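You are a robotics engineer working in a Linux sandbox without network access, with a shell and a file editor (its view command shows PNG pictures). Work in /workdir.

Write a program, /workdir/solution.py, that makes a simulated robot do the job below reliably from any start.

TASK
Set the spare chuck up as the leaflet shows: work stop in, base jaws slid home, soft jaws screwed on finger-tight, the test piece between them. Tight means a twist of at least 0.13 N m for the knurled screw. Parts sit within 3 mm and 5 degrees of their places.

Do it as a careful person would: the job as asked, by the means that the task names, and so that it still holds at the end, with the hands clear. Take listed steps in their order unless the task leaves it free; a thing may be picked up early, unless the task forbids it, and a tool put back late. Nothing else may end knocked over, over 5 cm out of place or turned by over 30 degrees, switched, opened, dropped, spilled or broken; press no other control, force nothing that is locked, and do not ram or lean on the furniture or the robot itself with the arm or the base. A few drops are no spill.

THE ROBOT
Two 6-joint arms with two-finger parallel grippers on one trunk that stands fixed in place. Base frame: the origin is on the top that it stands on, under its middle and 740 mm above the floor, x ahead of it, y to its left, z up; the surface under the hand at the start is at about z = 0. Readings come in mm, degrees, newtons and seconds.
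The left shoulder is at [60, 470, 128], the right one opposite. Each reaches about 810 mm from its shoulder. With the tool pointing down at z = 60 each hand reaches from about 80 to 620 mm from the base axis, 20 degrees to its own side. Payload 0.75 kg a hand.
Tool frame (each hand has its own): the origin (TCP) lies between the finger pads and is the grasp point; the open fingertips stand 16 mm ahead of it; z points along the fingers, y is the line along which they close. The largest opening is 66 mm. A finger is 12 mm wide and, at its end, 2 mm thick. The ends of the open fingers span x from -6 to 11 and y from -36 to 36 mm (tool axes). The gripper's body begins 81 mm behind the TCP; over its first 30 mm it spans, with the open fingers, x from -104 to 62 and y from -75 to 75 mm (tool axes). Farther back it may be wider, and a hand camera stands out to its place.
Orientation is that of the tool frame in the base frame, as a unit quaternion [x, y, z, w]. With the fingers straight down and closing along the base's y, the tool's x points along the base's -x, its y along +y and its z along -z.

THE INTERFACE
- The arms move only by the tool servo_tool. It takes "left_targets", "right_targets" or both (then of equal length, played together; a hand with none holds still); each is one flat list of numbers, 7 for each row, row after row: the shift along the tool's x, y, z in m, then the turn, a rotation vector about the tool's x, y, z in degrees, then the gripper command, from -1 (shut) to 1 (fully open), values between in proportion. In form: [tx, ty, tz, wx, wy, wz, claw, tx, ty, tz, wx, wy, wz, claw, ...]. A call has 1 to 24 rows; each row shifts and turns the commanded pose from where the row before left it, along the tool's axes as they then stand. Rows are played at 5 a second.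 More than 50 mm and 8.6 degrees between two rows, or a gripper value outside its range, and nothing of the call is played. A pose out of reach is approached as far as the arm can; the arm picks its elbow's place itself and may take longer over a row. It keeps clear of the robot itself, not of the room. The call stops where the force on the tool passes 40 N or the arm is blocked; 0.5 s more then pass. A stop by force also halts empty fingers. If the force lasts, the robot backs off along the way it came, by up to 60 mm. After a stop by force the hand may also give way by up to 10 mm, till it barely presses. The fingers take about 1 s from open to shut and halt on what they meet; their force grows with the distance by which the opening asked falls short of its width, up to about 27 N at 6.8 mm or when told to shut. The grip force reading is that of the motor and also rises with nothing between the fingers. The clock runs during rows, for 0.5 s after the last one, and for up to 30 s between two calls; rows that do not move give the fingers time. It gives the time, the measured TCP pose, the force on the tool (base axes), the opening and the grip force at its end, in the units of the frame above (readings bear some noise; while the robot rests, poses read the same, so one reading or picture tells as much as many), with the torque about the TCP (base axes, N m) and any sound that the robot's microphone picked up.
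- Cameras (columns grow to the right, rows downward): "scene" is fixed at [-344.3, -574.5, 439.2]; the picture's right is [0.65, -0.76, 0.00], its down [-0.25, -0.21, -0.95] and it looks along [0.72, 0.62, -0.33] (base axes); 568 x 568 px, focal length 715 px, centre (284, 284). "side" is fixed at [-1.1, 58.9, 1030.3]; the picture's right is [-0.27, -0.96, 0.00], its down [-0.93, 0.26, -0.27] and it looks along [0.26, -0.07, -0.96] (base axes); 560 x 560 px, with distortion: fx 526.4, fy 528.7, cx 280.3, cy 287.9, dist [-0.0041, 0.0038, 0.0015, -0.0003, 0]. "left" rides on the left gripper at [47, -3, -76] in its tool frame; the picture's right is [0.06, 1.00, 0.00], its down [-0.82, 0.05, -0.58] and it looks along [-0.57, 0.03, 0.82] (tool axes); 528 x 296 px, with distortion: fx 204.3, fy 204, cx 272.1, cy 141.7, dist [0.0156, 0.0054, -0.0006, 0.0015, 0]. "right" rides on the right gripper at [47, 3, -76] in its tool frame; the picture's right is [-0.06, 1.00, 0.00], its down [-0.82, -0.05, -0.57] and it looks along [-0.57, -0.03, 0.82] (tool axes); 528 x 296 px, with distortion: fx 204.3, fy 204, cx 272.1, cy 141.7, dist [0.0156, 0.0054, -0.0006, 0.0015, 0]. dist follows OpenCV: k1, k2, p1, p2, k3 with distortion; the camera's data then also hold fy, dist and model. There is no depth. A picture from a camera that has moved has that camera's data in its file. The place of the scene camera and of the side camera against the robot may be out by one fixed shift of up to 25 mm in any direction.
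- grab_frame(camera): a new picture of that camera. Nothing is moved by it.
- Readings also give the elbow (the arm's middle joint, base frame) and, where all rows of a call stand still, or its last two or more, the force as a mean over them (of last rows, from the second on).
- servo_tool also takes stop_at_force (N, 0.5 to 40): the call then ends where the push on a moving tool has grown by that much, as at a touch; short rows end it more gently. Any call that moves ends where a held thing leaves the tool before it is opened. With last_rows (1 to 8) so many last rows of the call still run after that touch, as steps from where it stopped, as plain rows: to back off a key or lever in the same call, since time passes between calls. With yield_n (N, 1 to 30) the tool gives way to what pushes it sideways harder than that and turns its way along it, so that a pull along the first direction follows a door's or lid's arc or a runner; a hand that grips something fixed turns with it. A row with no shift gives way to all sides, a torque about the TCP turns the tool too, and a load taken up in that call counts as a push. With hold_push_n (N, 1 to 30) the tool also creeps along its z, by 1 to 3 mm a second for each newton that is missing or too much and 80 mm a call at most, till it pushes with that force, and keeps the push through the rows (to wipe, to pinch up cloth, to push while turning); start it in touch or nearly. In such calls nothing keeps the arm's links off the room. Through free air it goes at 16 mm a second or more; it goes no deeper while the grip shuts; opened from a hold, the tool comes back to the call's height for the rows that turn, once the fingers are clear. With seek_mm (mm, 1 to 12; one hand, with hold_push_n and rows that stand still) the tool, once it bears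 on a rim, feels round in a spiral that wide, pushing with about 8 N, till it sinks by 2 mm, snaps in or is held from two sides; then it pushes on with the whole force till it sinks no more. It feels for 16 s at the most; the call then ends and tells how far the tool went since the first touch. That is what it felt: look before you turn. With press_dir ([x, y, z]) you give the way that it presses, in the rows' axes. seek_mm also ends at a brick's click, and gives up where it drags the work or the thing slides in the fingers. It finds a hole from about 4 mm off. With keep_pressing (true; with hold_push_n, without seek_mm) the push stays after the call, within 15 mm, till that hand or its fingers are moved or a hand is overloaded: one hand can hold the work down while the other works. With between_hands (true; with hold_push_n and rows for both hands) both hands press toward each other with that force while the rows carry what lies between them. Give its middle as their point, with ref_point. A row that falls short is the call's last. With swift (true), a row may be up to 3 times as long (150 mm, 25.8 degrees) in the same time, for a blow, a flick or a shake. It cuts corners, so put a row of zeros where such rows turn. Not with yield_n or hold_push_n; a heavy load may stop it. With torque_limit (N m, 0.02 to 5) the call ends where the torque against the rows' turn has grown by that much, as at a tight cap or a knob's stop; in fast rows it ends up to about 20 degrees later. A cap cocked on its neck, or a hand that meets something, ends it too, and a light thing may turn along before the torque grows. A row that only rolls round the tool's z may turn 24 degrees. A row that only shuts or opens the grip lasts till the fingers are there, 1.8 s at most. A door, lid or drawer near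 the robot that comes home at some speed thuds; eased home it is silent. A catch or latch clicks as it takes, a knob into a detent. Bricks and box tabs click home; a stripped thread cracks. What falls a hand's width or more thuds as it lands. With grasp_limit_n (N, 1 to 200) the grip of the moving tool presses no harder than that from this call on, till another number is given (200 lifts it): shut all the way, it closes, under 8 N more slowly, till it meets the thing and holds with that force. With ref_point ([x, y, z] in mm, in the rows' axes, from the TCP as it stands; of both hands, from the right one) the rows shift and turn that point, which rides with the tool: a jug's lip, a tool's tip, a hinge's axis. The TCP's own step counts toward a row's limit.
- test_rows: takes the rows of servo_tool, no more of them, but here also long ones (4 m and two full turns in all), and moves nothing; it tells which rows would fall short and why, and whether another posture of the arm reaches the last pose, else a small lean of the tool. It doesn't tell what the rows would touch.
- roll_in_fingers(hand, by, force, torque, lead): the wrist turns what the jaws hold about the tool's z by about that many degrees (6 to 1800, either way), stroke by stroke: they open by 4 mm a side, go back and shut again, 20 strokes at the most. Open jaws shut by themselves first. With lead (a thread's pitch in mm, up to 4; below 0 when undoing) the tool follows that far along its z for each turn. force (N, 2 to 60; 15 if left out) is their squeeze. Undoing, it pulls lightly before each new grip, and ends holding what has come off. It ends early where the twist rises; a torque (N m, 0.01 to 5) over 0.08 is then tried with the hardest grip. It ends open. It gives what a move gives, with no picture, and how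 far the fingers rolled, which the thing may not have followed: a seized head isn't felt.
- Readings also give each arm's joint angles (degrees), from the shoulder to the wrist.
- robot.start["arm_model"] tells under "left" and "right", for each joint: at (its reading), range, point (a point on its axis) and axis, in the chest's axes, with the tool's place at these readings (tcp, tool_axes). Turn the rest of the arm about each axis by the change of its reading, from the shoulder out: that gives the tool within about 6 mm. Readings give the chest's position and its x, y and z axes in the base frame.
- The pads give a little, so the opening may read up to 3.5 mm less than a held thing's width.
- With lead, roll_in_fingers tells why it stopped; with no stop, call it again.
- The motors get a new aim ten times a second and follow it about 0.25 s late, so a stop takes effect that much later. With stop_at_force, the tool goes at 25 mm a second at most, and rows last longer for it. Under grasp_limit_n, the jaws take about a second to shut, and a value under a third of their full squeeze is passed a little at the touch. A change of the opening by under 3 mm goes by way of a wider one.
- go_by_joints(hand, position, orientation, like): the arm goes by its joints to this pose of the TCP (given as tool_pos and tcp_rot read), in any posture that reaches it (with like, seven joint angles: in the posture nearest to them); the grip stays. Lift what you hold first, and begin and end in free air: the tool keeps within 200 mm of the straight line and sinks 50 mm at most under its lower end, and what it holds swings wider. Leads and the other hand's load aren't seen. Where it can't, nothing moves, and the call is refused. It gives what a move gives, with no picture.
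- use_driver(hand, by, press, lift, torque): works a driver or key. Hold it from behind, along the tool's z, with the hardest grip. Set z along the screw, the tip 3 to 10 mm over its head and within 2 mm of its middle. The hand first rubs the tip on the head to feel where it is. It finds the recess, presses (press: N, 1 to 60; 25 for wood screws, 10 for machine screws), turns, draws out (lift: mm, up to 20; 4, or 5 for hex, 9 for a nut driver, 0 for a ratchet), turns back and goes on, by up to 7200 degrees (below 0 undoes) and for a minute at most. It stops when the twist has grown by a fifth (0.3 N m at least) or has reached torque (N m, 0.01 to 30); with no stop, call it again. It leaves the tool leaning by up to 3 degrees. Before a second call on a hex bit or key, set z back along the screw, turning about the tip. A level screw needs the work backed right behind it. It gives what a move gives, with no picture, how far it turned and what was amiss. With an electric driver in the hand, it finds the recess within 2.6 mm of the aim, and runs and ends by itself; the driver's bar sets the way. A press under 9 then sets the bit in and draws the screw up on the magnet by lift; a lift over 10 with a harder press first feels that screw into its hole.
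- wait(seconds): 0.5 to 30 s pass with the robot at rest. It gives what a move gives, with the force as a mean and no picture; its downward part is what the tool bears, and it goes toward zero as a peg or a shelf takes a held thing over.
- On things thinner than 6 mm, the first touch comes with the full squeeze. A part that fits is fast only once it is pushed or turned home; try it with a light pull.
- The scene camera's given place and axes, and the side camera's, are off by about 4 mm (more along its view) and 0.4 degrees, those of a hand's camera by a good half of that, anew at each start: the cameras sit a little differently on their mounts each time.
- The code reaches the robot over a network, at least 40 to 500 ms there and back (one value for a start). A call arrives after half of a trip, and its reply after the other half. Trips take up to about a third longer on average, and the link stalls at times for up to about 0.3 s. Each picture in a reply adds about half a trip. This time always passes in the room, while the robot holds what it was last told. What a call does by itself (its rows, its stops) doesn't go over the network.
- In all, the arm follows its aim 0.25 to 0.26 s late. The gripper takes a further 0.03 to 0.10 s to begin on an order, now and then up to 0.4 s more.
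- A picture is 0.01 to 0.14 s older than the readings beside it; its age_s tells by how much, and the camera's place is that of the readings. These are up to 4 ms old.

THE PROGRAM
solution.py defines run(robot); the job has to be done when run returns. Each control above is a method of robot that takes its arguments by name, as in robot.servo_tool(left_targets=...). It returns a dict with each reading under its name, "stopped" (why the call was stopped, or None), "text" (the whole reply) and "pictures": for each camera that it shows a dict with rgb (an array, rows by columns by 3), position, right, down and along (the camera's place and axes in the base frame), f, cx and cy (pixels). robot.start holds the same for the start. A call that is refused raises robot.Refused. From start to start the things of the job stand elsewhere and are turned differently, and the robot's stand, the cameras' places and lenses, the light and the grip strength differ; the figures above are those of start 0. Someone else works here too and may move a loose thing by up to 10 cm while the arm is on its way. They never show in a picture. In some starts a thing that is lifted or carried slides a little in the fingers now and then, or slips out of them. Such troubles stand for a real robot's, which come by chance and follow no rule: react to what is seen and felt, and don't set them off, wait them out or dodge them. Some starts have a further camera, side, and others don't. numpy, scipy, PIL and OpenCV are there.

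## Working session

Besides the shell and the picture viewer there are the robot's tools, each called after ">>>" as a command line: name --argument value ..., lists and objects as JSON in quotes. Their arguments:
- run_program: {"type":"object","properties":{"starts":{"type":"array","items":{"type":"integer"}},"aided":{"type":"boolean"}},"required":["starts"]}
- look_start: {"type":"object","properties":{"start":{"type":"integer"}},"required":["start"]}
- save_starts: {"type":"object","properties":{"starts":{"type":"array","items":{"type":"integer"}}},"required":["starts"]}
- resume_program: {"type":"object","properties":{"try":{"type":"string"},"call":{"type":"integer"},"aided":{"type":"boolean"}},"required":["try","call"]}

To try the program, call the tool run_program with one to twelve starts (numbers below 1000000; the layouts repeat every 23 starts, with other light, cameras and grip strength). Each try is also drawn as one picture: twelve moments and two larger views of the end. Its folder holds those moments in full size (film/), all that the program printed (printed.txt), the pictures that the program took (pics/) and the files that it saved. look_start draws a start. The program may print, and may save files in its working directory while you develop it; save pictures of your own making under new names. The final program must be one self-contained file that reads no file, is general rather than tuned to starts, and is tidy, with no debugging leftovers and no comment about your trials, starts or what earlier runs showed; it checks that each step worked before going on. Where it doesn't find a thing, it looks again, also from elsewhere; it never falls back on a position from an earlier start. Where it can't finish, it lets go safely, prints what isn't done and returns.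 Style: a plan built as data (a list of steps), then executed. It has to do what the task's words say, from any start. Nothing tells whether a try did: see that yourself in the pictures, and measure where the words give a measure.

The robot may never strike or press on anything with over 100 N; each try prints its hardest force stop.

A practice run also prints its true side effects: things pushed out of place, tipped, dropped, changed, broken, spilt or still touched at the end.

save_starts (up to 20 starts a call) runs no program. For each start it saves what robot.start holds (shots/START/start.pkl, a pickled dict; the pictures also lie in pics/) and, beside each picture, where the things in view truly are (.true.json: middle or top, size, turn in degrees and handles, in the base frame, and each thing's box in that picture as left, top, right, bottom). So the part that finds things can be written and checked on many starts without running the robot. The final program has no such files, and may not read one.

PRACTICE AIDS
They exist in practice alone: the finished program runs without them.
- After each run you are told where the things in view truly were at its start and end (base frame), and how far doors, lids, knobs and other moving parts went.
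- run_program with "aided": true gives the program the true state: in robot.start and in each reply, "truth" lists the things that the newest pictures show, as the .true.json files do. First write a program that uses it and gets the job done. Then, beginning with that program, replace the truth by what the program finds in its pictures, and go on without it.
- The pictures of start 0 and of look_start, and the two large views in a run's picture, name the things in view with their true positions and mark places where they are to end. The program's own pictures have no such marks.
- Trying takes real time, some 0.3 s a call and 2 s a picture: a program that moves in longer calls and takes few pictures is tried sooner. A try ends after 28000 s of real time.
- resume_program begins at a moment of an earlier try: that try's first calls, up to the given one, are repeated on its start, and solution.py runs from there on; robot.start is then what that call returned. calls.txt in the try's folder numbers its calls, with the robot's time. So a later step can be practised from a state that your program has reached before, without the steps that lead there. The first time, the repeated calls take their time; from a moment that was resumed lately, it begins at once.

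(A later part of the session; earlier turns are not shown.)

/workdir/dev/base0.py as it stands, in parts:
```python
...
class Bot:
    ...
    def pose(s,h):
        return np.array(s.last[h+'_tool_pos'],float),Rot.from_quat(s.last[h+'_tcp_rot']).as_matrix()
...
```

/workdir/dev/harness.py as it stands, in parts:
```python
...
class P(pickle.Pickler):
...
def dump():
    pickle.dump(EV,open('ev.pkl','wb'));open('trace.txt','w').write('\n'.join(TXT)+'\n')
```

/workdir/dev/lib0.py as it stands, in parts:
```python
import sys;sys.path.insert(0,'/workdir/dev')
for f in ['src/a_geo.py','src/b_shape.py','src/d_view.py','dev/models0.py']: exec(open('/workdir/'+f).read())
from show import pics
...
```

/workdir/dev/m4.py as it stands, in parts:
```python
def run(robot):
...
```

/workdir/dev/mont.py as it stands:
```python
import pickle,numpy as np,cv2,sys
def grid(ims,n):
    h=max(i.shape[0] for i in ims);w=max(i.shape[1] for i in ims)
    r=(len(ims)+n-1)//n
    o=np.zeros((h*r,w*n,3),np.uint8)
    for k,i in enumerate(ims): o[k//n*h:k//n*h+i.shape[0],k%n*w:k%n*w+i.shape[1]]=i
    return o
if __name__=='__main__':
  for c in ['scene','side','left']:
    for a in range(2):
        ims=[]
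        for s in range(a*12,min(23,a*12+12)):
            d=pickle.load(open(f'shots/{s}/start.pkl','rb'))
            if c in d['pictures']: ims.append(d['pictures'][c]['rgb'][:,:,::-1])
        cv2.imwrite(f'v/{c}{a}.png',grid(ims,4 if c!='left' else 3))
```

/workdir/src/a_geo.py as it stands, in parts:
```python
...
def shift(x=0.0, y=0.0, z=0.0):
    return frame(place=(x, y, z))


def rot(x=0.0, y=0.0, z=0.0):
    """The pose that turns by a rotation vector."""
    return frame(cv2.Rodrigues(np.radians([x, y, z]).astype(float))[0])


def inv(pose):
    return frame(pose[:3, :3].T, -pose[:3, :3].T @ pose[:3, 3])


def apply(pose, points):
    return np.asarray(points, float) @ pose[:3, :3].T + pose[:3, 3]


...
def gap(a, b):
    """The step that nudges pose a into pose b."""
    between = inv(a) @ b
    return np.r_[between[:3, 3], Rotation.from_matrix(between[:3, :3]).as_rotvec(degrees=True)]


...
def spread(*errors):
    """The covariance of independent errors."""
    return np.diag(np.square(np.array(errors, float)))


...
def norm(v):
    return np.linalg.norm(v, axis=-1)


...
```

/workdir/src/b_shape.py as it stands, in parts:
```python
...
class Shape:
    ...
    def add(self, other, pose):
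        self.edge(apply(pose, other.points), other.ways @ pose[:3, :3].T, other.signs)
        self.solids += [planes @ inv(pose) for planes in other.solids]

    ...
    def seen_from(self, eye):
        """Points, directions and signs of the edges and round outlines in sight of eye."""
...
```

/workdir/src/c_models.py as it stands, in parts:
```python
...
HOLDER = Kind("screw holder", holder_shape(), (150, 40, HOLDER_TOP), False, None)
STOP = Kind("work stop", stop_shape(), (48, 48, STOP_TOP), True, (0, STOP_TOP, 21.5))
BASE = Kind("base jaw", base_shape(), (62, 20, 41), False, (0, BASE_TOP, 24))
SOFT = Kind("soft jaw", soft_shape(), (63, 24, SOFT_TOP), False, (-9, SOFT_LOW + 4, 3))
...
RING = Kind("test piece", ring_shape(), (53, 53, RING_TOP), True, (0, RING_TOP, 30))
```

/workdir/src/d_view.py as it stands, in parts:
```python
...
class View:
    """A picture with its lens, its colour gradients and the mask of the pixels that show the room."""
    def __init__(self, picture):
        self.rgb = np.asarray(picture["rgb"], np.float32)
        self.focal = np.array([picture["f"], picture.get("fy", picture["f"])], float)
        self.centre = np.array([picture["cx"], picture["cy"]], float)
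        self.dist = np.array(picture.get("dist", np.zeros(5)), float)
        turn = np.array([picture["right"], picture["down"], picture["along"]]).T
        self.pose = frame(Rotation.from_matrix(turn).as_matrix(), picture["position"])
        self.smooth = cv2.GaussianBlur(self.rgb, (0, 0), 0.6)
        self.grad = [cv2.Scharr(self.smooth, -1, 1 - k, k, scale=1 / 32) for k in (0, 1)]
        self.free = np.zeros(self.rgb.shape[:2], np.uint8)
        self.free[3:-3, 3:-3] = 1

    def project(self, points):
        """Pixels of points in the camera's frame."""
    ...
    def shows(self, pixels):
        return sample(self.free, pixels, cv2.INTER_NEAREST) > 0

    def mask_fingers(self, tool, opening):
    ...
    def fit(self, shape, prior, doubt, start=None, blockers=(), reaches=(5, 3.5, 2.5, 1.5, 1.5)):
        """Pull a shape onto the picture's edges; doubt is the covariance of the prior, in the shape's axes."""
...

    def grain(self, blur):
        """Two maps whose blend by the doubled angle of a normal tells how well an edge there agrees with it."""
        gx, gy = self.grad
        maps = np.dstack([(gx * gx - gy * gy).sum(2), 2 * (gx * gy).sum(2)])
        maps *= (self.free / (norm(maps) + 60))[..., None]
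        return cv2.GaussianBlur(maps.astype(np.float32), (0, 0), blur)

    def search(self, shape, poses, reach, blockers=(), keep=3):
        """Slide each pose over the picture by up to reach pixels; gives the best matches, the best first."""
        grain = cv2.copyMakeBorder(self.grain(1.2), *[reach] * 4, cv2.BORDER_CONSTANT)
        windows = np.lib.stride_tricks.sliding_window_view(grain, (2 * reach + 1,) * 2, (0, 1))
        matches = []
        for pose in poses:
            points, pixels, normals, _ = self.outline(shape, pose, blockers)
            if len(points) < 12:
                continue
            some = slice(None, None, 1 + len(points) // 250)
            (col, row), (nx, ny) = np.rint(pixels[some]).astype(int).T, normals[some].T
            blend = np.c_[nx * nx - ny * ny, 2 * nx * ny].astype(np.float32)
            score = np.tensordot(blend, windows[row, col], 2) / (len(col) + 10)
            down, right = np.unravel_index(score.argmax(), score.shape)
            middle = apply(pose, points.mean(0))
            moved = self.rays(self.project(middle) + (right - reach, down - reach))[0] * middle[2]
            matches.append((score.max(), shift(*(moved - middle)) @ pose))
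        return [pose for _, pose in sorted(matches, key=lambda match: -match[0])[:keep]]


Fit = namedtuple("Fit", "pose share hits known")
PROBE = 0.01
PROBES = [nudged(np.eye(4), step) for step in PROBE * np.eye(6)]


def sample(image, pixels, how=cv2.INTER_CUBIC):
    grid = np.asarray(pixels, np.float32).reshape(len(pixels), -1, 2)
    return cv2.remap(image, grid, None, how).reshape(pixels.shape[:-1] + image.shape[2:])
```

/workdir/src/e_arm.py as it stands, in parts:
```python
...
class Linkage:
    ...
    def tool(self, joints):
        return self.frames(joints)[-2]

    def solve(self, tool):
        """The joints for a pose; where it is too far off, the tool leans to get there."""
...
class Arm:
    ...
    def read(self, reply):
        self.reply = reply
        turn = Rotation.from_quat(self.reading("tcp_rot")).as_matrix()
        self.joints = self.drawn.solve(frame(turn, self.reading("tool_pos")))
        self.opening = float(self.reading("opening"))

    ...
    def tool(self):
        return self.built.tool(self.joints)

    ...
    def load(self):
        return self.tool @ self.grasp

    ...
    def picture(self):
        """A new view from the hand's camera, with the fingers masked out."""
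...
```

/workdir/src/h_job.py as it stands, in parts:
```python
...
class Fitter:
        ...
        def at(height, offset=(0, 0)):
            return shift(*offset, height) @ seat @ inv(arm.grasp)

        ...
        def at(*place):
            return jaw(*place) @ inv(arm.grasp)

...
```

>>> run_program --starts '[1,3,4,6,8,9,11,14,19,22]' --aided true

```text
start 1: the program ran to its end; ended at 59 s after 37 calls; force stops 0; side effects: none; picture: runs/016_start1/film.png
truly, at the start (base frame, mm): work stop middle [271.0, 212.0, 17.0], turned -116.0 degrees; base jaw middle [171.0, 241.0, 21.0], turned 176.0 degrees; soft jaw middle [120.0, -106.0, 15.0], turned -88.0 degrees; base jaw middle [67.0, 229.0, 21.0], turned 150.0 degrees; soft jaw middle [177.0, -178.0, 15.0], turned -5.0 degrees; base jaw middle [139.0, 313.0, 21.0], turned 2.0 degrees; soft jaw middle [197.0, -302.0, 15.0], turned -87.0 degrees; test piece middle [319.0, 350.0, 24.0], turned -88.0 degrees; knurled screw middle [252.0, -104.0, 25.0], turned -87.0 degrees; knurled screw middle [254.0, -154.0, 25.0], turned -87.0 degrees; knurled screw middle [257.0, -204.0, 25.0], turned -87.0 degrees; leaflet middle [446.0, 35.0, 133.0], turned -85.0 degrees; parts bin middle [435.0, -440.0, 63.0], turned -90.0 degrees; screw holder middle [254.0, -154.0, 12.0], turned -87.0 degrees
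truly, at the end (base frame, mm): work stop middle [271.0, 212.0, 17.0], turned -116.0 degrees; base jaw middle [171.0, 241.0, 21.0], turned 176.0 degrees; soft jaw middle [120.0, -106.0, 15.0], turned -88.0 degrees; base jaw middle [67.0, 229.0, 21.0], turned 150.0 degrees; soft jaw middle [177.0, -178.0, 15.0], turned -5.0 degrees; base jaw middle [139.0, 313.0, 21.0], turned 2.0 degrees; soft jaw middle [197.0, -302.0, 15.0], turned -87.0 degrees; test piece middle [319.0, 350.0, 24.0], turned -88.0 degrees; knurled screw middle [252.0, -104.0, 25.0], turned -87.0 degrees; knurled screw middle [254.0, -154.0, 25.0], turned -87.0 degrees; knurled screw middle [257.0, -204.0, 25.0], turned -87.0 degrees; screw holder middle [254.0, -154.0, 12.0], turned -87.0 degrees; parts bin middle [435.0, -440.0, 63.0], turned -90.0 degrees; g clamp middle [495.0, 490.0, 13.0], turned -80.0 degrees; leaflet middle [446.0, 35.0, 133.0], turned -85.0 degrees

start 3: the program ran to its end; ended at 66 s after 37 calls; force stops 0; side effects: none; picture: runs/016_start3/film.png
truly, at the start (base frame, mm): work stop middle [363.0, 277.0, 17.0], turned 25.0 degrees; base jaw middle [334.0, 206.0, 21.0], turned -14.0 degrees; soft jaw middle [266.0, -105.0, 15.0], turned -13.0 degrees; base jaw middle [161.0, 196.0, 21.0], turned 179.0 degrees; soft jaw middle [162.0, -99.0, 15.0], turned 25.0 degrees; base jaw middle [262.0, 310.0, 21.0], turned 167.0 degrees; soft jaw middle [218.0, -284.0, 15.0], turned 114.0 degrees; test piece middle [270.0, 407.0, 24.0], turned -79.0 degrees; knurled screw middle [410.0, -172.0, 25.0], turned -109.0 degrees; knurled screw middle [394.0, -219.0, 25.0], turned -109.0 degrees; knurled screw middle [377.0, -266.0, 25.0], turned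 -109.0 degrees; screw holder middle [394.0, -219.0, 12.0], turned -109.0 degrees; leaflet middle [566.0, -5.0, 133.0], turned -89.0 degrees; parts bin middle [535.0, -440.0, 63.0], turned -90.0 degrees
truly, at the end (base frame, mm): work stop middle [363.0, 277.0, 17.0], turned 25.0 degrees; base jaw middle [334.0, 206.0, 21.0], turned -14.0 degrees; soft jaw middle [266.0, -105.0, 15.0], turned -13.0 degrees; base jaw middle [161.0, 196.0, 21.0], turned 179.0 degrees; soft jaw middle [162.0, -99.0, 15.0], turned 25.0 degrees; base jaw middle [262.0, 310.0, 21.0], turned 167.0 degrees; soft jaw middle [218.0, -284.0, 15.0], turned 114.0 degrees; test piece middle [270.0, 407.0, 24.0], turned -79.0 degrees; knurled screw middle [410.0, -172.0, 25.0], turned -109.0 degrees; knurled screw middle [394.0, -219.0, 25.0], turned -109.0 degrees; knurled screw middle [377.0, -266.0, 25.0], turned -109.0 degrees; screw holder middle [394.0, -219.0, 12.0], turned -109.0 degrees; parts bin middle [535.0, -440.0, 63.0], turned -90.0 degrees; g clamp middle [595.0, 490.0, 13.0], turned -80.0 degrees

start 4: the program ran to its end; ended at 70 s after 37 calls; force stops 0; side effects: none; picture: runs/016_start4/film.png
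truly, at the start (base frame, mm): work stop middle [451.0, 184.0, 17.0], turned -104.0 degrees; base jaw middle [361.0, 175.0, 21.0], turned 176.0 degrees; soft jaw middle [250.0, -170.0, 15.0], turned 7.0 degrees; base jaw middle [222.0, 257.0, 21.0], turned -53.0 degrees; soft jaw middle [222.0, -254.0, 15.0], turned 11.0 degrees; base jaw middle [342.0, 312.0, 21.0], turned -82.0 degrees; soft jaw middle [308.0, -290.0, 15.0], turned 27.0 degrees; test piece middle [412.0, 269.0, 24.0], turned -64.0 degrees; knurled screw middle [458.0, -152.0, 25.0], turned -117.0 degrees; knurled screw middle [436.0, -196.0, 25.0], turned -117.0 degrees; knurled screw middle [413.0, -241.0, 25.0], turned -117.0 degrees; screw holder middle [436.0, -196.0, 12.0], turned -117.0 degrees
truly, at the end (base frame, mm): work stop middle [451.0, 184.0, 17.0], turned -104.0 degrees; base jaw middle [361.0, 175.0, 21.0], turned 176.0 degrees; soft jaw middle [250.0, -170.0, 15.0], turned 7.0 degrees; base jaw middle [222.0, 257.0, 21.0], turned -53.0 degrees; soft jaw middle [222.0, -254.0, 15.0], turned 11.0 degrees; base jaw middle [342.0, 312.0, 21.0], turned -82.0 degrees; soft jaw middle [308.0, -290.0, 15.0], turned 27.0 degrees; test piece middle [412.0, 269.0, 24.0], turned -64.0 degrees; knurled screw middle [458.0, -152.0, 25.0], turned -117.0 degrees; knurled screw middle [436.0, -196.0, 25.0], turned -117.0 degrees; knurled screw middle [413.0, -241.0, 25.0], turned -117.0 degrees; screw holder middle [436.0, -196.0, 12.0], turned -117.0 degrees; parts bin middle [585.0, -490.0, 63.0], turned -90.0 degrees; g clamp middle [645.0, 440.0, 13.0], turned -80.0 degrees

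start 6: the program ran to its end; ended at 64 s after 37 calls; force stops 0; side effects: none; picture: runs/016_start6/film.png
truly, at the start (base frame, mm): work stop middle [266.0, 248.0, 17.0], turned -86.0 degrees; base jaw middle [157.0, 277.0, 21.0], turned -162.0 degrees; soft jaw middle [95.0, -45.0, 15.0], turned 142.0 degrees; base jaw middle [65.0, 261.0, 21.0], turned -151.0 degrees; soft jaw middle [195.0, -65.0, 15.0], turned -53.0 degrees; base jaw middle [207.0, 384.0, 21.0], turned 176.0 degrees; soft jaw middle [158.0, -199.0, 15.0], turned -13.0 degrees; test piece middle [292.0, 367.0, 24.0], turned -114.0 degrees; knurled screw middle [300.0, -110.0, 25.0], turned -83.0 degrees; knurled screw middle [306.0, -160.0, 25.0], turned -83.0 degrees; knurled screw middle [312.0, -210.0, 25.0], turned -83.0 degrees; leaflet middle [464.0, 90.0, 133.0], turned -90.0 degrees; screw holder middle [306.0, -160.0, 12.0], turned -83.0 degrees; parts bin middle [435.0, -390.0, 63.0], turned -90.0 degrees
truly, at the end (base frame, mm): work stop middle [266.0, 248.0, 17.0], turned -86.0 degrees; base jaw middle [157.0, 277.0, 21.0], turned -162.0 degrees; soft jaw middle [95.0, -45.0, 15.0], turned 142.0 degrees; base jaw middle [65.0, 261.0, 21.0], turned -151.0 degrees; soft jaw middle [195.0, -65.0, 15.0], turned -53.0 degrees; base jaw middle [207.0, 384.0, 21.0], turned 176.0 degrees; soft jaw middle [158.0, -199.0, 15.0], turned -13.0 degrees; test piece middle [292.0, 367.0, 24.0], turned -114.0 degrees; knurled screw middle [300.0, -110.0, 25.0], turned -83.0 degrees; knurled screw middle [306.0, -160.0, 25.0], turned -83.0 degrees; knurled screw middle [312.0, -210.0, 25.0], turned -83.0 degrees; parts bin middle [435.0, -390.0, 63.0],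 turned -90.0 degrees; screw holder middle [306.0, -160.0, 12.0], turned -83.0 degrees; g clamp middle [495.0, 540.0, 13.0], turned -80.0 degrees; leaflet middle [464.0, 90.0, 133.0], turned -90.0 degrees

start 8: the program ran to its end; ended at 57 s after 37 calls; force stops 0; side effects: none; picture: runs/016_start8/film.png
truly, at the start (base frame, mm): work stop middle [442.0, 285.0, 17.0], turned -98.0 degrees; base jaw middle [247.0, 269.0, 21.0], turned 164.0 degrees; soft jaw middle [241.0, -76.0, 15.0], turned 7.0 degrees; base jaw middle [335.0, 316.0, 21.0], turned -151.0 degrees; soft jaw middle [351.0, -67.0, 15.0], turned -34.0 degrees; base jaw middle [242.0, 429.0, 21.0], turned 172.0 degrees; soft jaw middle [279.0, -157.0, 15.0], turned -25.0 degrees; test piece middle [455.0, 399.0, 24.0], turned -66.0 degrees; knurled screw middle [426.0, -142.0, 25.0], turned -82.0 degrees; knurled screw middle [433.0, -192.0, 25.0], turned -82.0 degrees; knurled screw middle [439.0, -241.0, 25.0], turned -82.0 degrees; screw holder middle [433.0, -192.0, 12.0], turned -82.0 degrees; leaflet middle [595.0, 77.0, 133.0], turned -86.0 degrees; parts bin middle [585.0, -390.0, 63.0], turned -90.0 degrees
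truly, at the end (base frame, mm): work stop middle [442.0, 285.0, 17.0], turned -98.0 degrees; base jaw middle [247.0, 269.0, 21.0], turned 164.0 degrees; soft jaw middle [241.0, -76.0, 15.0], turned 7.0 degrees; base jaw middle [335.0, 316.0, 21.0], turned -151.0 degrees; soft jaw middle [351.0, -67.0, 15.0], turned -34.0 degrees; base jaw middle [242.0, 429.0, 21.0], turned 172.0 degrees; soft jaw middle [279.0, -157.0, 15.0], turned -25.0 degrees; test piece middle [455.0, 399.0, 24.0], turned -66.0 degrees; knurled screw middle [426.0, -142.0, 25.0], turned -82.0 degrees; knurled screw middle [433.0, -192.0, 25.0], turned -82.0 degrees; knurled screw middle [439.0, -241.0, 25.0], turned -82.0 degrees; screw holder middle [433.0, -192.0, 12.0], turned -82.0 degrees; parts bin middle [585.0, -390.0, 63.0], turned -90.0 degrees

start 9: the program ran to its end; ended at 57 s after 37 calls; force stops 0; side effects: none; picture: runs/016_start9/film.png
truly, at the start (base frame, mm): work stop middle [316.0, 112.0, 17.0], turned -83.0 degrees; base jaw middle [80.0, 88.0, 21.0], turned -169.0 degrees; soft jaw middle [73.0, -219.0, 15.0], turned -14.0 degrees; base jaw middle [233.0, 170.0, 21.0], turned 177.0 degrees; soft jaw middle [185.0, -233.0, 15.0], turned 130.0 degrees; base jaw middle [209.0, 222.0, 21.0], turned -175.0 degrees; soft jaw middle [142.0, -314.0, 15.0], turned 27.0 degrees; test piece middle [339.0, 289.0, 24.0], turned 113.0 degrees; knurled screw middle [300.0, -270.0, 25.0], turned -100.0 degrees; knurled screw middle [291.0, -319.0, 25.0], turned -100.0 degrees; knurled screw middle [283.0, -368.0, 25.0], turned -100.0 degrees; screw holder middle [291.0, -319.0, 12.0], turned -100.0 degrees; g clamp middle [495.0, 390.0, 13.0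], turned -80.0 degrees; parts bin middle [435.0, -540.0, 63.0], turned -90.0 degrees; leaflet middle [461.0, -42.0, 133.0], turned -89.0 degrees
truly, at the end (base frame, mm): work stop middle [316.0, 112.0, 17.0], turned -83.0 degrees; base jaw middle [80.0, 88.0, 21.0], turned -169.0 degrees; soft jaw middle [73.0, -219.0, 15.0], turned -14.0 degrees; base jaw middle [233.0, 170.0, 21.0], turned 177.0 degrees; soft jaw middle [185.0, -233.0, 15.0], turned 130.0 degrees; base jaw middle [209.0, 222.0, 21.0], turned -175.0 degrees; soft jaw middle [142.0, -314.0, 15.0], turned 27.0 degrees; test piece middle [339.0, 289.0, 24.0], turned 113.0 degrees; knurled screw middle [300.0, -270.0, 25.0], turned -100.0 degrees; knurled screw middle [291.0, -319.0, 25.0], turned -100.0 degrees; knurled screw middle [283.0, -368.0, 25.0], turned -100.0 degrees; screw holder middle [291.0, -319.0, 12.0], turned -100.0 degrees; g clamp middle [495.0, 390.0, 13.0], turned -80.0 degrees; parts bin middle [435.0, -540.0, 63.0], turned -90.0 degrees; leaflet middle [461.0, -42.0, 133.0], turned -89.0 degrees

start 11: the program ran to its end; ended at 63 s after 37 calls; force stops 0; side effects: none; picture: runs/016_start11/film.png
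truly, at the start (base frame, mm): work stop middle [384.0, 143.0, 17.0], turned -94.0 degrees; base jaw middle [173.0, 171.0, 21.0], turned 173.0 degrees; soft jaw middle [280.0, -163.0, 15.0], turned 31.0 degrees; base jaw middle [344.0, 224.0, 21.0], turned -119.0 degrees; soft jaw middle [309.0, -243.0, 15.0], turned -12.0 degrees; base jaw middle [224.0, 227.0, 21.0], turned -171.0 degrees; soft jaw middle [212.0, -263.0, 15.0], turned -9.0 degrees; test piece middle [476.0, 294.0, 24.0], turned -110.0 degrees; knurled screw middle [392.0, -212.0, 25.0], turned -74.0 degrees; knurled screw middle [406.0, -260.0, 25.0], turned -74.0 degrees; knurled screw middle [419.0, -308.0, 25.0], turned -74.0 degrees; screw holder middle [406.0, -260.0, 12.0], turned -74.0 degrees; g clamp middle [595.0, 440.0, 13.0], turned -80.0 degrees; parts bin middle [535.0, -490.0, 63.0], turned -90.0 degrees; leaflet middle [565.0, -88.0, 133.0], turned -90.0 degrees
truly, at the end (base frame, mm): work stop middle [384.0, 143.0, 17.0], turned -94.0 degrees; base jaw middle [173.0, 171.0, 21.0], turned 173.0 degrees; soft jaw middle [280.0, -163.0, 15.0], turned 31.0 degrees; base jaw middle [344.0, 224.0, 21.0], turned -119.0 degrees; soft jaw middle [309.0, -243.0, 15.0], turned -12.0 degrees; base jaw middle [224.0, 227.0, 21.0], turned -171.0 degrees; soft jaw middle [212.0, -263.0, 15.0], turned -9.0 degrees; test piece middle [476.0, 294.0, 24.0], turned -110.0 degrees; knurled screw middle [392.0, -212.0, 25.0], turned -74.0 degrees; knurled screw middle [406.0, -260.0, 25.0], turned -74.0 degrees; knurled screw middle [419.0, -308.0, 25.0], turned -74.0 degrees; screw holder middle [406.0, -260.0, 12.0], turned -74.0 degrees; parts bin middle [535.0, -490.0, 63.0], turned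 -90.0 degrees; leaflet middle [565.0, -88.0, 133.0], turned -90.0 degrees; g clamp middle [595.0, 440.0, 13.0], turned -80.0 degrees

start 14: the program ran to its end; ended at 59 s after 37 calls; force stops 0; side effects: none; picture: runs/016_start14/film.png
truly, at the start (base frame, mm): work stop middle [333.0, 206.0, 17.0], turned -95.0 degrees; base jaw middle [190.0, 227.0, 21.0], turned -138.0 degrees; soft jaw middle [219.0, -108.0, 15.0], turned 26.0 degrees; base jaw middle [278.0, 305.0, 21.0], turned -176.0 degrees; soft jaw middle [134.0, -114.0, 15.0], turned -13.0 degrees; base jaw middle [175.0, 329.0, 21.0], turned -157.0 degrees; soft jaw middle [217.0, -198.0, 15.0], turned -120.0 degrees; test piece middle [421.0, 326.0, 24.0], turned 23.0 degrees; knurled screw middle [309.0, -123.0, 25.0], turned -74.0 degrees; knurled screw middle [323.0, -171.0, 25.0], turned -74.0 degrees; knurled screw middle [337.0, -219.0, 25.0], turned -74.0 degrees; leaflet middle [514.0, 37.0, 133.0], turned -92.0 degrees; screw holder middle [323.0, -171.0, 12.0], turned -74.0 degrees; parts bin middle [485.0, -440.0, 63.0], turned -90.0 degrees
truly, at the end (base frame, mm): work stop middle [333.0, 206.0, 17.0], turned -95.0 degrees; base jaw middle [190.0, 227.0, 21.0], turned -138.0 degrees; soft jaw middle [219.0, -108.0, 15.0], turned 26.0 degrees; base jaw middle [278.0, 305.0, 21.0], turned -176.0 degrees; soft jaw middle [134.0, -114.0, 15.0], turned -13.0 degrees; base jaw middle [175.0, 329.0, 21.0], turned -157.0 degrees; soft jaw middle [217.0, -198.0, 15.0], turned -120.0 degrees; test piece middle [421.0, 326.0, 24.0], turned 23.0 degrees; knurled screw middle [309.0, -123.0, 25.0], turned -74.0 degrees; knurled screw middle [323.0,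 -171.0, 25.0], turned -74.0 degrees; knurled screw middle [337.0, -219.0, 25.0], turned -74.0 degrees; screw holder middle [323.0, -171.0, 12.0], turned -74.0 degrees; parts bin middle [485.0, -440.0, 63.0], turned -90.0 degrees; g clamp middle [545.0, 490.0, 13.0], turned -80.0 degrees

start 19: the program ran to its end; ended at 66 s after 37 calls; force stops 0; side effects: none; picture: runs/016_start19/film.png
truly, at the start (base frame, mm): work stop middle [328.0, 322.0, 17.0], turned -88.0 degrees; base jaw middle [277.0, 250.0, 21.0], turned 173.0 degrees; soft jaw middle [164.0, -65.0, 15.0], turned 178.0 degrees; base jaw middle [189.0, 325.0, 21.0], turned 178.0 degrees; soft jaw middle [126.0, -135.0, 15.0], turned -30.0 degrees; base jaw middle [182.0, 383.0, 21.0], turned 176.0 degrees; soft jaw middle [241.0, -220.0, 15.0], turned -29.0 degrees; test piece middle [356.0, 419.0, 24.0], turned -90.0 degrees; knurled screw middle [330.0, -92.0, 25.0], turned -89.0 degrees; knurled screw middle [331.0, -142.0, 25.0], turned -89.0 degrees; knurled screw middle [332.0, -192.0, 25.0], turned -89.0 degrees; parts bin middle [485.0, -390.0, 63.0], turned -90.0 degrees; leaflet middle [511.0, 32.0, 133.0], turned -89.0 degrees; screw holder middle [331.0, -142.0, 12.0], turned -89.0 degrees
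truly, at the end (base frame, mm): work stop middle [328.0, 322.0, 17.0], turned -88.0 degrees; base jaw middle [277.0, 250.0, 21.0], turned 173.0 degrees; soft jaw middle [164.0, -65.0, 15.0], turned 178.0 degrees; base jaw middle [189.0, 325.0, 21.0], turned 178.0 degrees; soft jaw middle [126.0, -135.0, 15.0], turned -30.0 degrees; base jaw middle [182.0, 383.0, 21.0], turned 176.0 degrees; soft jaw middle [241.0, -220.0, 15.0], turned -29.0 degrees; test piece middle [356.0, 419.0, 24.0], turned -90.0 degrees; knurled screw middle [330.0, -92.0, 25.0], turned -89.0 degrees; knurled screw middle [331.0, -142.0, 25.0], turned -89.0 degrees; knurled screw middle [332.0, -192.0, 25.0], turned -89.0 degrees; screw holder middle [331.0, -142.0, 12.0], turned -89.0 degrees; parts bin middle [485.0, -390.0, 63.0], turned -90.0 degrees; g clamp middle [545.0, 540.0, 13.0], turned -80.0 degrees; leaflet middle [511.0, 32.0, 133.0], turned -89.0 degrees

start 22: the program ran to its end; ended at 59 s after 37 calls; force stops 0; side effects: none; picture: runs/016_start22/film.png
truly, at the start (base frame, mm): work stop middle [434.0, 222.0, 17.0], turned -33.0 degrees; base jaw middle [210.0, 142.0, 21.0], turned -116.0 degrees; soft jaw middle [177.0, 4.0, 15.0], turned 111.0 degrees; base jaw middle [335.0, 290.0, 21.0], turned -179.0 degrees; soft jaw middle [202.0, -119.0, 15.0], turned 107.0 degrees; base jaw middle [209.0, 354.0, 21.0], turned 164.0 degrees; soft jaw middle [291.0, -144.0, 15.0], turned -18.0 degrees; test piece middle [478.0, 361.0, 24.0], turned -118.0 degrees; knurled screw middle [414.0, -162.0, 25.0], turned -80.0 degrees; knurled screw middle [423.0, -211.0, 25.0], turned -80.0 degrees; knurled screw middle [432.0, -261.0, 25.0],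 turned -80.0 degrees; screw holder middle [423.0, -211.0, 12.0], turned -80.0 degrees; leaflet middle [608.0, 55.0, 133.0], turned -93.0 degrees; parts bin middle [585.0, -440.0, 63.0], turned -90.0 degrees
truly, at the end (base frame, mm): work stop middle [434.0, 222.0, 17.0], turned -33.0 degrees; base jaw middle [210.0, 142.0, 21.0], turned -116.0 degrees; soft jaw middle [177.0, 4.0, 15.0], turned 111.0 degrees; base jaw middle [335.0, 290.0, 21.0], turned -179.0 degrees; soft jaw middle [202.0, -119.0, 15.0], turned 107.0 degrees; base jaw middle [209.0, 354.0, 21.0], turned 164.0 degrees; soft jaw middle [291.0, -144.0, 15.0], turned -18.0 degrees; test piece middle [478.0, 361.0, 24.0], turned -118.0 degrees; knurled screw middle [414.0, -162.0, 25.0], turned -80.0 degrees; knurled screw middle [423.0, -211.0, 25.0], turned -80.0 degrees; knurled screw middle [432.0, -261.0, 25.0], turned -80.0 degrees; screw holder middle [423.0, -211.0, 12.0], turned -80.0 degrees; parts bin middle [585.0, -440.0, 63.0], turned -90.0 degrees
```

```bash
cd /workdir; grep -h ' off \| grip [0-9]' runs/016*/trace.txt | cut -c1-200
```

```text
33 off [ 5.4 -8.7  0. ] ['[5.1 -14.9 -4.9]', '[5.5 -6.3 0.8]'] ['[0.7 -11.6 -4.3]', '[4.4 -8.4 3.2]'] [3, 3]
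58 36  grip 1 l [279.1 400.6 229.6] o0.0 F[2 -0 -0]  
58 grip 22.6
59 37  grip 1 r [270.6 -330.8 209.1] o0.0 F[2 3 1]  
59 grip 24.4
33 off [ 22.3 -17.8   0. ] ['[19.9 -14.4 1.8]', '[17.8 -16.1 0.6]'] ['[20.0 -13.7 0.1]', '[17.8 -20.8 3.1]'] [3, 3]
61 36  grip 1 l [279.0 400.9 230.6] o0.0 F[-0 0 -1]  
61 grip 25.8
63 37  grip 1 r [267.5 -330.1 209.7] o0.0 F[1 2 -1]  
63 grip 25.4
33 off [15.   3.9  0. ] ['[18.2 4.9 -3.3]', '[17.6 -1.4 2.6]'] ['[15.5 1.2 -0.6]', '[21.2 1.4 4.2]'] [3, 3]
58 36  grip 1 l [280.1 401.0 232.2] o0.0 F[2 -0 2]  
58 grip 15.5
59 37  grip 1 r [268.4 -331.8 209.3] o0.0 F[2 2 -0]  
59 grip 17.6
35 off [-0.7 -9.   0. ] ['[1.2 -4.9 -1.7]', '[-2.9 -3.9 0.3]'] ['[0.9 -9.1 -1.5]', '[-2.1 -9.0 5.0]'] [3, 3]
64 36  grip 1 l [280.6 400.8 231.6] o0.0 F[1 -0 -0]  
64 grip 24.2
66 37  grip 1 r [268.1 -330.9 209.6] o0.0 F[2 0 -1]  
66 grip 26.0
32 off [ 4.8 -2.1  0. ] ['[3.2 -4.5 1.4]', '[3.8 -2.9 -0.4]'] ['[3.5 1.0 -0.8]', '[2.6 -2.1 2.3]'] [3, 3]
58 36  grip 1 l [279.7 400.7 229.0] o0.0 F[-0 -1 0]  
58 grip 17.0
59 37  grip 1 r [270.4 -331.8 209.6] o0.0 F[2 2 -1]  
59 grip 18.7
35 off [7.2 0.3 0. ] ['[5.4 -5.9 -1.7]', '[8.3 -1.2 -2.5]'] ['[-1.2 -2.1 -1.9]', '[10.9 -0.8 1.4]'] [3, 3]
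64 36  grip 1 l [278.8 400.7 230.1] o0.0 F[2 -0 1]  
64 grip 26.0
66 37  grip 1 r [270.0 -330.5 211.5] o0.0 F[2 2 0]  
66 grip 24.0
36 off [-6.4  2.7  0. ] ['[-6.9 8.8 3.6]', '[-5.4 3.2 -2.4]'] ['[0.1 9.0 -2.8]', '[-9.3 5.3 2.6]'] [3, 3]
68 36  grip 1 l [278.5 399.7 230.2] o0.0 F[0 0 -0]  
68 grip 20.0
70 37  grip 1 r [268.8 -332.0 209.8] o0.0 F[3 1 2]  
70 grip 21.9
34 off [8.6 4.7 0. ] ['[6.2 -0.8 -1.6]', '[13.7 0.3 3.1]'] ['[5.6 4.7 0.7]', '[12.6 5.2 3.1]'] [3, 3]
62 36  grip 1 l [279.9 402.3 230.6] o0.0 F[1 1 1]  
62 grip 25.9
64 37  grip 1 r [269.6 -330.6 210.3] o0.0 F[2 1 1]  
64 grip 24.1
31 off [ 9.  -6.7  0. ] ['[9.5 -8.3 -0.7]', '[7.8 -6.5 2.2]'] ['[5.2 -9.6 -3.4]', '[9.8 -10.2 0.7]'] [3, 3]
56 36  grip 1 l [278.5 399.5 230.7] o0.0 F[2 -2 -0]  
56 grip 25.7
57 37  grip 1 r [266.6 -329.7 210.6] o0.0 F[0 2 0]  
57 grip 25.9
31 off [  3.4 -11.2   0. ] ['[3.4 -9.8 -0.2]', '[1.0 -6.1 -1.3]'] ['[2.5 -10.2 -2.3]', '[0.2 -10.5 1.0]'] [3, 3]
55 36  grip 1 l [281.0 400.4 230.1] o0.0 F[2 -1 0]  
55 grip 16.5
57 37  grip 1 r [270.0 -330.7 208.6] o0.0 F[2 2 1]  
57 grip 18.3
```

```bash
cd /workdir
python3 dev/ov.py 016s6 1 2 7r 8r 12r 13r 016s22/7r 8r 12r 13r; python3 -c "
import pickle;d=pickle.load(open('shots/14/start.pkl','rb'));print(d.keys());print(d.get('text','')[:300])"
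```

```text
dict_keys(['stopped', 'text', 'time', 'left_tool_pos', 'left_tcp_rot', 'left_contact_force', 'left_ft_torque', 'left_opening', 'left_finger_force', 'left_joint angles', 'left_elbow', 'right_tool_pos', 'right_tcp_rot', 'right_contact_force', 'right_ft_torque', 'right_opening', 'right_finger_force', 'right_joint angles', 'right_elbow', 'chest position', 'chest axes', 'pictures', 'arm_model'])
time: 0.0
left_tool_pos: [351.4, 47.9, 237.6]
left_tcp_rot: [0.0, 1.0, 0.006, -0.004]
left_contact_force: [0.8, -1.6, 0.4]
left_ft_torque: [0.03, -0.02, 0.01]
left_opening: 65.9
left_finger_force: 0.1
left_joint angles: [55.4, 41.3, 0.0, 24.5, 0.0, 115.1, 55.3]
left_elbow: [198.1, 269.9, 314.0]
righ
```

View /workdir/v/a.png

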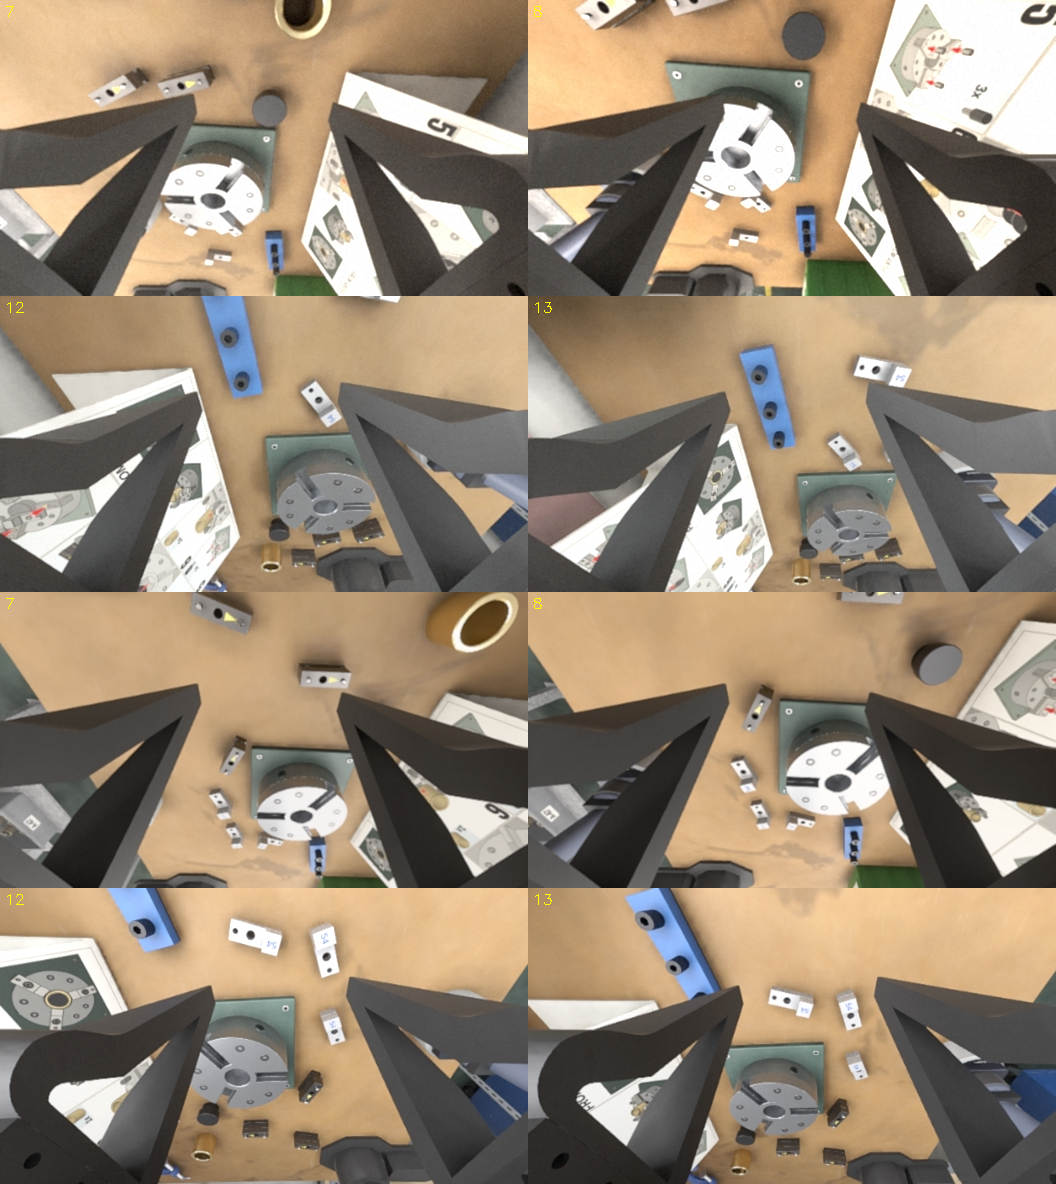

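```bash
cd /workdir && python3 - <<'E'
import re
s=open('src/d_view.py').read()
s=s.replace('''        self.rgb = np.asarray(picture["rgb"], np.float32)
''','')
s=s.replace('''        self.smooth = cv2.GaussianBlur(self.rgb, (0, 0), 0.6)
        self.grad = [cv2.Scharr(self.smooth, -1, 1 - k, k, scale=1 / 32) for k in (0, 1)]
        self.free = np.zeros(self.rgb.shape[:2], np.uint8)
''','''        self.rgb = cv2.GaussianBlur(np.asarray(picture["rgb"], np.float32), (0, 0), 0.6)
        self.grad = gradients(self.rgb)
        self.free = np.zeros(self.rgb.shape[:2], np.uint8)
''')
a=s.index('    def grain(');b=s.index('    def search(')
s=s[:a]+s[b:]
s=s.replace('''        grain = cv2.copyMakeBorder(self.grain(1.2), *[reach] * 4, cv2.BORDER_CONSTANT)
        windows = np.lib.stride_tricks.sliding_window_view(grain, (2 * reach + 1,) * 2, (0, 1))
''','''        maps = cv2.copyMakeBorder(grain(self.grad, self.free), *[reach] * 4, cv2.BORDER_CONSTANT)
        windows = np.lib.stride_tricks.sliding_window_view(maps, (2 * reach + 1,) * 2, (0, 1))
''')
s=s.replace('''[:keep]]


Fit =''','''[:keep]]

    def from_above(self, height):
        """The grain of the picture as laid on a level plane, in a grid of cells round the camera."""
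        cells = np.stack(np.meshgrid(CELLS + self.pose[0, 3], CELLS + self.pose[1, 3], height), -1)[:, :, 0]
        pixels = self.project(apply(inv(self.pose), cells))
        return grain(gradients(sample(self.rgb, pixels)), self.shows(pixels))

    def spots(self, shape, turns, keep=5):
        """The poses on the table at which the top edges of a shape match the picture best, the best first."""
        points, ways, _ = shape.seen_from(np.array([0, 0, 500.0]))
        levels = np.rint(points[:, 2] / 12)
        scores = np.zeros((len(turns), len(CELLS), len(CELLS)), np.float32)
        half = int(norm(points[:, :2]).max() / CELL) + 1
        for level in np.unique(levels):
            some = levels == level
            maps = self.from_above(np.median(points[some, 2]))
            for score, turn in zip(scores, turns):
                col, row, _ = np.rint(apply(rot(z=turn), points[some]) / CELL).astype(int).T + half
                nx, ny, _ = apply(rot(z=turn + 90), ways[some]).T
                for k, blend in enumerate((nx * nx - ny * ny, 2 * nx * ny)):
                    stencil = np.zeros((2 * half + 1,) * 2, np.float32)
                    np.add.at(stencil, (row, col), blend / len(points))
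                    score += cv2.filter2D(maps[..., k], -1, stencil, borderType=cv2.BORDER_CONSTANT)
        best = scores.max(0)
        peaks = np.argwhere((best == cv2.dilate(best, np.ones((13, 13)))) & (best > 0.12))
        self.dev = sorted(best[tuple(peaks.T)])[::-1]
        return [shift(*CELLS[[col, row]] + self.pose[:2, 3]) @ rot(z=turns[scores[:, row, col].argmax()])
                for row, col in sorted(peaks, key=lambda peak: -best[tuple(peak)])[:keep]]


CELL = 2.0
CELLS = np.arange(-340, 340, CELL)
Fit =''')
s=s.rstrip('\n')+'''


def gradients(image):
    return [cv2.Scharr(image, -1, 1 - k, k, scale=1 / 32) for k in (0, 1)]


def grain(grad, free):
    """Two maps whose blend by the doubled angle of a normal tells how well an edge there agrees with it."""
    gx, gy = grad
    maps = np.dstack([(gx * gx - gy * gy).sum(2), 2 * (gx * gy).sum(2)])
    maps *= (free / (norm(maps) + 60))[..., None]
    return cv2.GaussianBlur(maps.astype(np.float32), (0, 0), 1.2)
'''
open('src/d_view.py','w').write(s)
E
cat > dev/s1.py <<'E'
import glob,pickle,sys,time,json
for f in sorted(glob.glob('/workdir/src/*.py')): exec(open(f).read())
np.set_printoptions(precision=2,suppress=True,linewidth=200)
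cv2.setNumThreads(1)
def views(run):
    EV=pickle.load(open(run+'/ev.pkl','rb'));P={e[1]:e for e in EV if e[0]=='pic'};o={}
    for e in EV:
        if e[0]=='view':
            p=dict(P[e[1]][3]);p['rgb']=cv2.imdecode(p['rgb'],1);v=View(p);v.mask_fingers(inv(e[4]),e[5]);v.pose=e[3];v.snap=P[e[1]][5];v.side=e[2];v.joints=e[6];v.truth=P[e[1]][4];o[e[1]]=v
    return o
def truth(V):
    D={}
    for v in V.values():
        for t in v.truth or []: D[t['name'],tuple(t['centre'])]=t
    c=[s[1] for s in list(V.values())[-1].snap if s[0]=='chuck'][0][:2,3];off=c-(np.round((c-(35,0))/50)*50+(35,0))
    return [(t['name'],shift(*off)@shift(*t['centre'][:2],t['foot_top_z'][0])@rot(z=t['yaw'])) for t in D.values()]
def job(run):
    V=views(run);T=truth(V);R=[];t0=time.time()
    for i in range(6,15):
        v=V[i]
        for k in (STOP,BASE,SOFT,HOLDER,RING):
            for n,g in enumerate(v.spots(k.shape,[0] if k.round else range(0,360,6))):
                fs=[v.fit(k.shape,inv(v.pose)@g@rot(z=a),spread(8,8,3,.5,.5,8)) for a in ((0,180) if k is BASE else (0,))];f=max(fs,key=lambda f:f.share)
                p=v.pose@f.pose;d=[(norm((p-t)[:2,3]),nm,t) for nm,t in T if nm==k.name];d=min(d,key=lambda x:x[0]);near=min(T,key=lambda t:norm((p-t[1])[:2,3]))
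                R.append((run[-2:],i,k.name,n,float(v.dev[n]),f.share,f.hits,d[0],gap(d[2],p),tuple(d[2][:2,3].round()),near[0] if norm((p-near[1])[:2,3])<60 else tuple(p[:2,3].round())))
    print(run,time.time()-t0);return R
if __name__=='__main__':
    from multiprocessing import Pool
    R=sum(Pool(2).map(job,sorted(glob.glob('/workdir/runs/016_*'))),[]);pickle.dump(R,open('/tmp/R.pkl','wb'))
E
python3 dev/s1.py; cat > dev/s2.py <<'E'
import pickle,numpy as np
np.set_printoptions(precision=2,suppress=True,linewidth=200)
R=pickle.load(open('/tmp/R.pkl','rb'))
for k in sorted({r[2] for r in R}):
    good={};bad=[]
    for r in R:
        if r[2]!=k: continue
        if r[7]<12: good.setdefault((r[0],r[9]),[]).append(r)
        else: bad.append(r)
    B=[max(g,key=lambda r:r[5]) for g in good.values()]
    print(k,len(good),'best shares',np.sort([b[5] for b in B])[:6],'scores',np.sort([b[4] for b in B])[:4],'hits',np.sort([b[6] for b in B])[:4],'err',np.sort([b[7] for b in B])[-3:],'z',np.sort([abs(b[8][2]) for b in B])[-2:],'flips',sum(abs(b[8][5])>90 for b in B))
    for r in sorted(bad,key=lambda r:-r[5])[:6]: print('   bad',r[0],r[1],'n',r[3],'sc %.2f sh %.2f'%r[4:6],r[6],'d%.0f'%r[7],r[10])
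E
python3 dev/s2.py
```

```text
/workdir/runs/016_start14 32.424784898757935
/workdir/runs/016_start19 33.0870316028595
/workdir/runs/016_start4 33.423035621643066
/workdir/runs/016_start6 35.09097099304199
base jaw 30 best shares [0.54 0.62 0.65 0.67 0.68 0.69] scores [0.26 0.27 0.3  0.3 ] hits [181 198 203 248] err [2.97 3.17 3.25] z [2.04 4.32] flips 0
   bad t8 10 n 2 sc 0.23 sh 0.61 206 d176 (np.float64(289.0), np.float64(89.0))
   bad t6 11 n 4 sc 0.22 sh 0.57 220 d343 soft jaw
   bad t8 11 n 2 sc 0.24 sh 0.54 182 d349 soft jaw
   bad t8 12 n 0 sc 0.26 sh 0.51 170 d431 soft jaw
   bad 22 13 n 0 sc 0.31 sh 0.50 217 d272 soft jaw
   bad 22 12 n 2 sc 0.29 sh 0.49 219 d154 soft jaw
screw holder 10 best shares [0.65 0.89 0.89 0.91 0.91 0.93] scores [0.29 0.36 0.38 0.43] hits [ 94 110 115 135] err [1.71 2.32 2.67] z [3.28 4.32] flips 10
   bad t1 12 n 0 sc 0.48 sh 0.87 93 d12 knurled screw
   bad 22 13 n 2 sc 0.39 sh 0.83 125 d33 knurled screw
   bad 22 13 n 3 sc 0.34 sh 0.77 116 d34 knurled screw
   bad t8 13 n 4 sc 0.28 sh 0.77 114 d31 knurled screw
   bad 22 10 n 0 sc 0.40 sh 0.74 150 d23 knurled screw
   bad t3 9 n 1 sc 0.49 sh 0.72 160 d367 (np.float64(303.0), np.float64(135.0))
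soft jaw 30 best shares [0.72 0.77 0.77 0.78 0.81 0.84] scores [0.19 0.25 0.27 0.29] hits [ 72 115 148 162] err [2.21 2.35 2.72] z [1.73 2.04] flips 0
   bad t4 9 n 1 sc 0.25 sh 0.59 154 d361 base jaw
   bad 11 11 n 2 sc 0.21 sh 0.57 159 d249 leaflet
   bad t4 8 n 0 sc 0.24 sh 0.56 121 d357 base jaw
   bad 11 6 n 2 sc 0.22 sh 0.55 171 d345 base jaw
   bad 14 6 n 0 sc 0.22 sh 0.54 155 d319 base jaw
   bad t4 6 n 0 sc 0.25 sh 0.53 154 d481 base jaw
test piece 10 best shares [0.77 0.81 0.82 0.85 0.86 0.87] scores [0.3  0.55 0.74 0.76] hits [114 182 205 218] err [2.51 2.55 5.7 ] z [2.24 2.28] flips 4
   bad 22 11 n 2 sc 0.33 sh 0.44 81 d163 work stop
   bad 14 12 n 2 sc 0.33 sh 0.43 134 d311 (np.float64(251.0), np.float64(81.0))
   bad t6 12 n 4 sc 0.29 sh 0.43 134 d268 (np.float64(187.0), np.float64(129.0))
   bad 14 8 n 1 sc 0.53 sh 0.42 131 d145 work stop
   bad 19 7 n 1 sc 0.53 sh 0.41 125 d94 work stop
   bad t9 9 n 1 sc 0.40 sh 0.41 126 d170 work stop
work stop 10 best shares [0.85 0.86 0.86 0.87 0.87 0.87] scores [0.3  0.3  0.34 0.47] hits [ 97 107 129 149] err [2.2  2.71 3.71] z [3.52 4.17] flips 6
   bad 19 10 n 0 sc 0.49 sh 0.98 83 d245 (np.float64(230.0), np.float64(89.0))
   bad t1 9 n 0 sc 0.42 sh 0.67 82 d210 (np.float64(178.0), np.float64(18.0))
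   bad t1 10 n 0 sc 0.66 sh 0.67 125 d197 (np.float64(179.0), np.float64(32.0))
   bad 19 9 n 0 sc 0.66 sh 0.67 127 d255 (np.float64(230.0), np.float64(77.0))
   bad t4 10 n 0 sc 0.62 sh 0.66 127 d225 (np.float64(337.0), np.float64(-11.0))
   bad 14 10 n 0 sc 0.64 sh 0.65 90 d192 (np.float64(247.0), np.float64(46.0))
```

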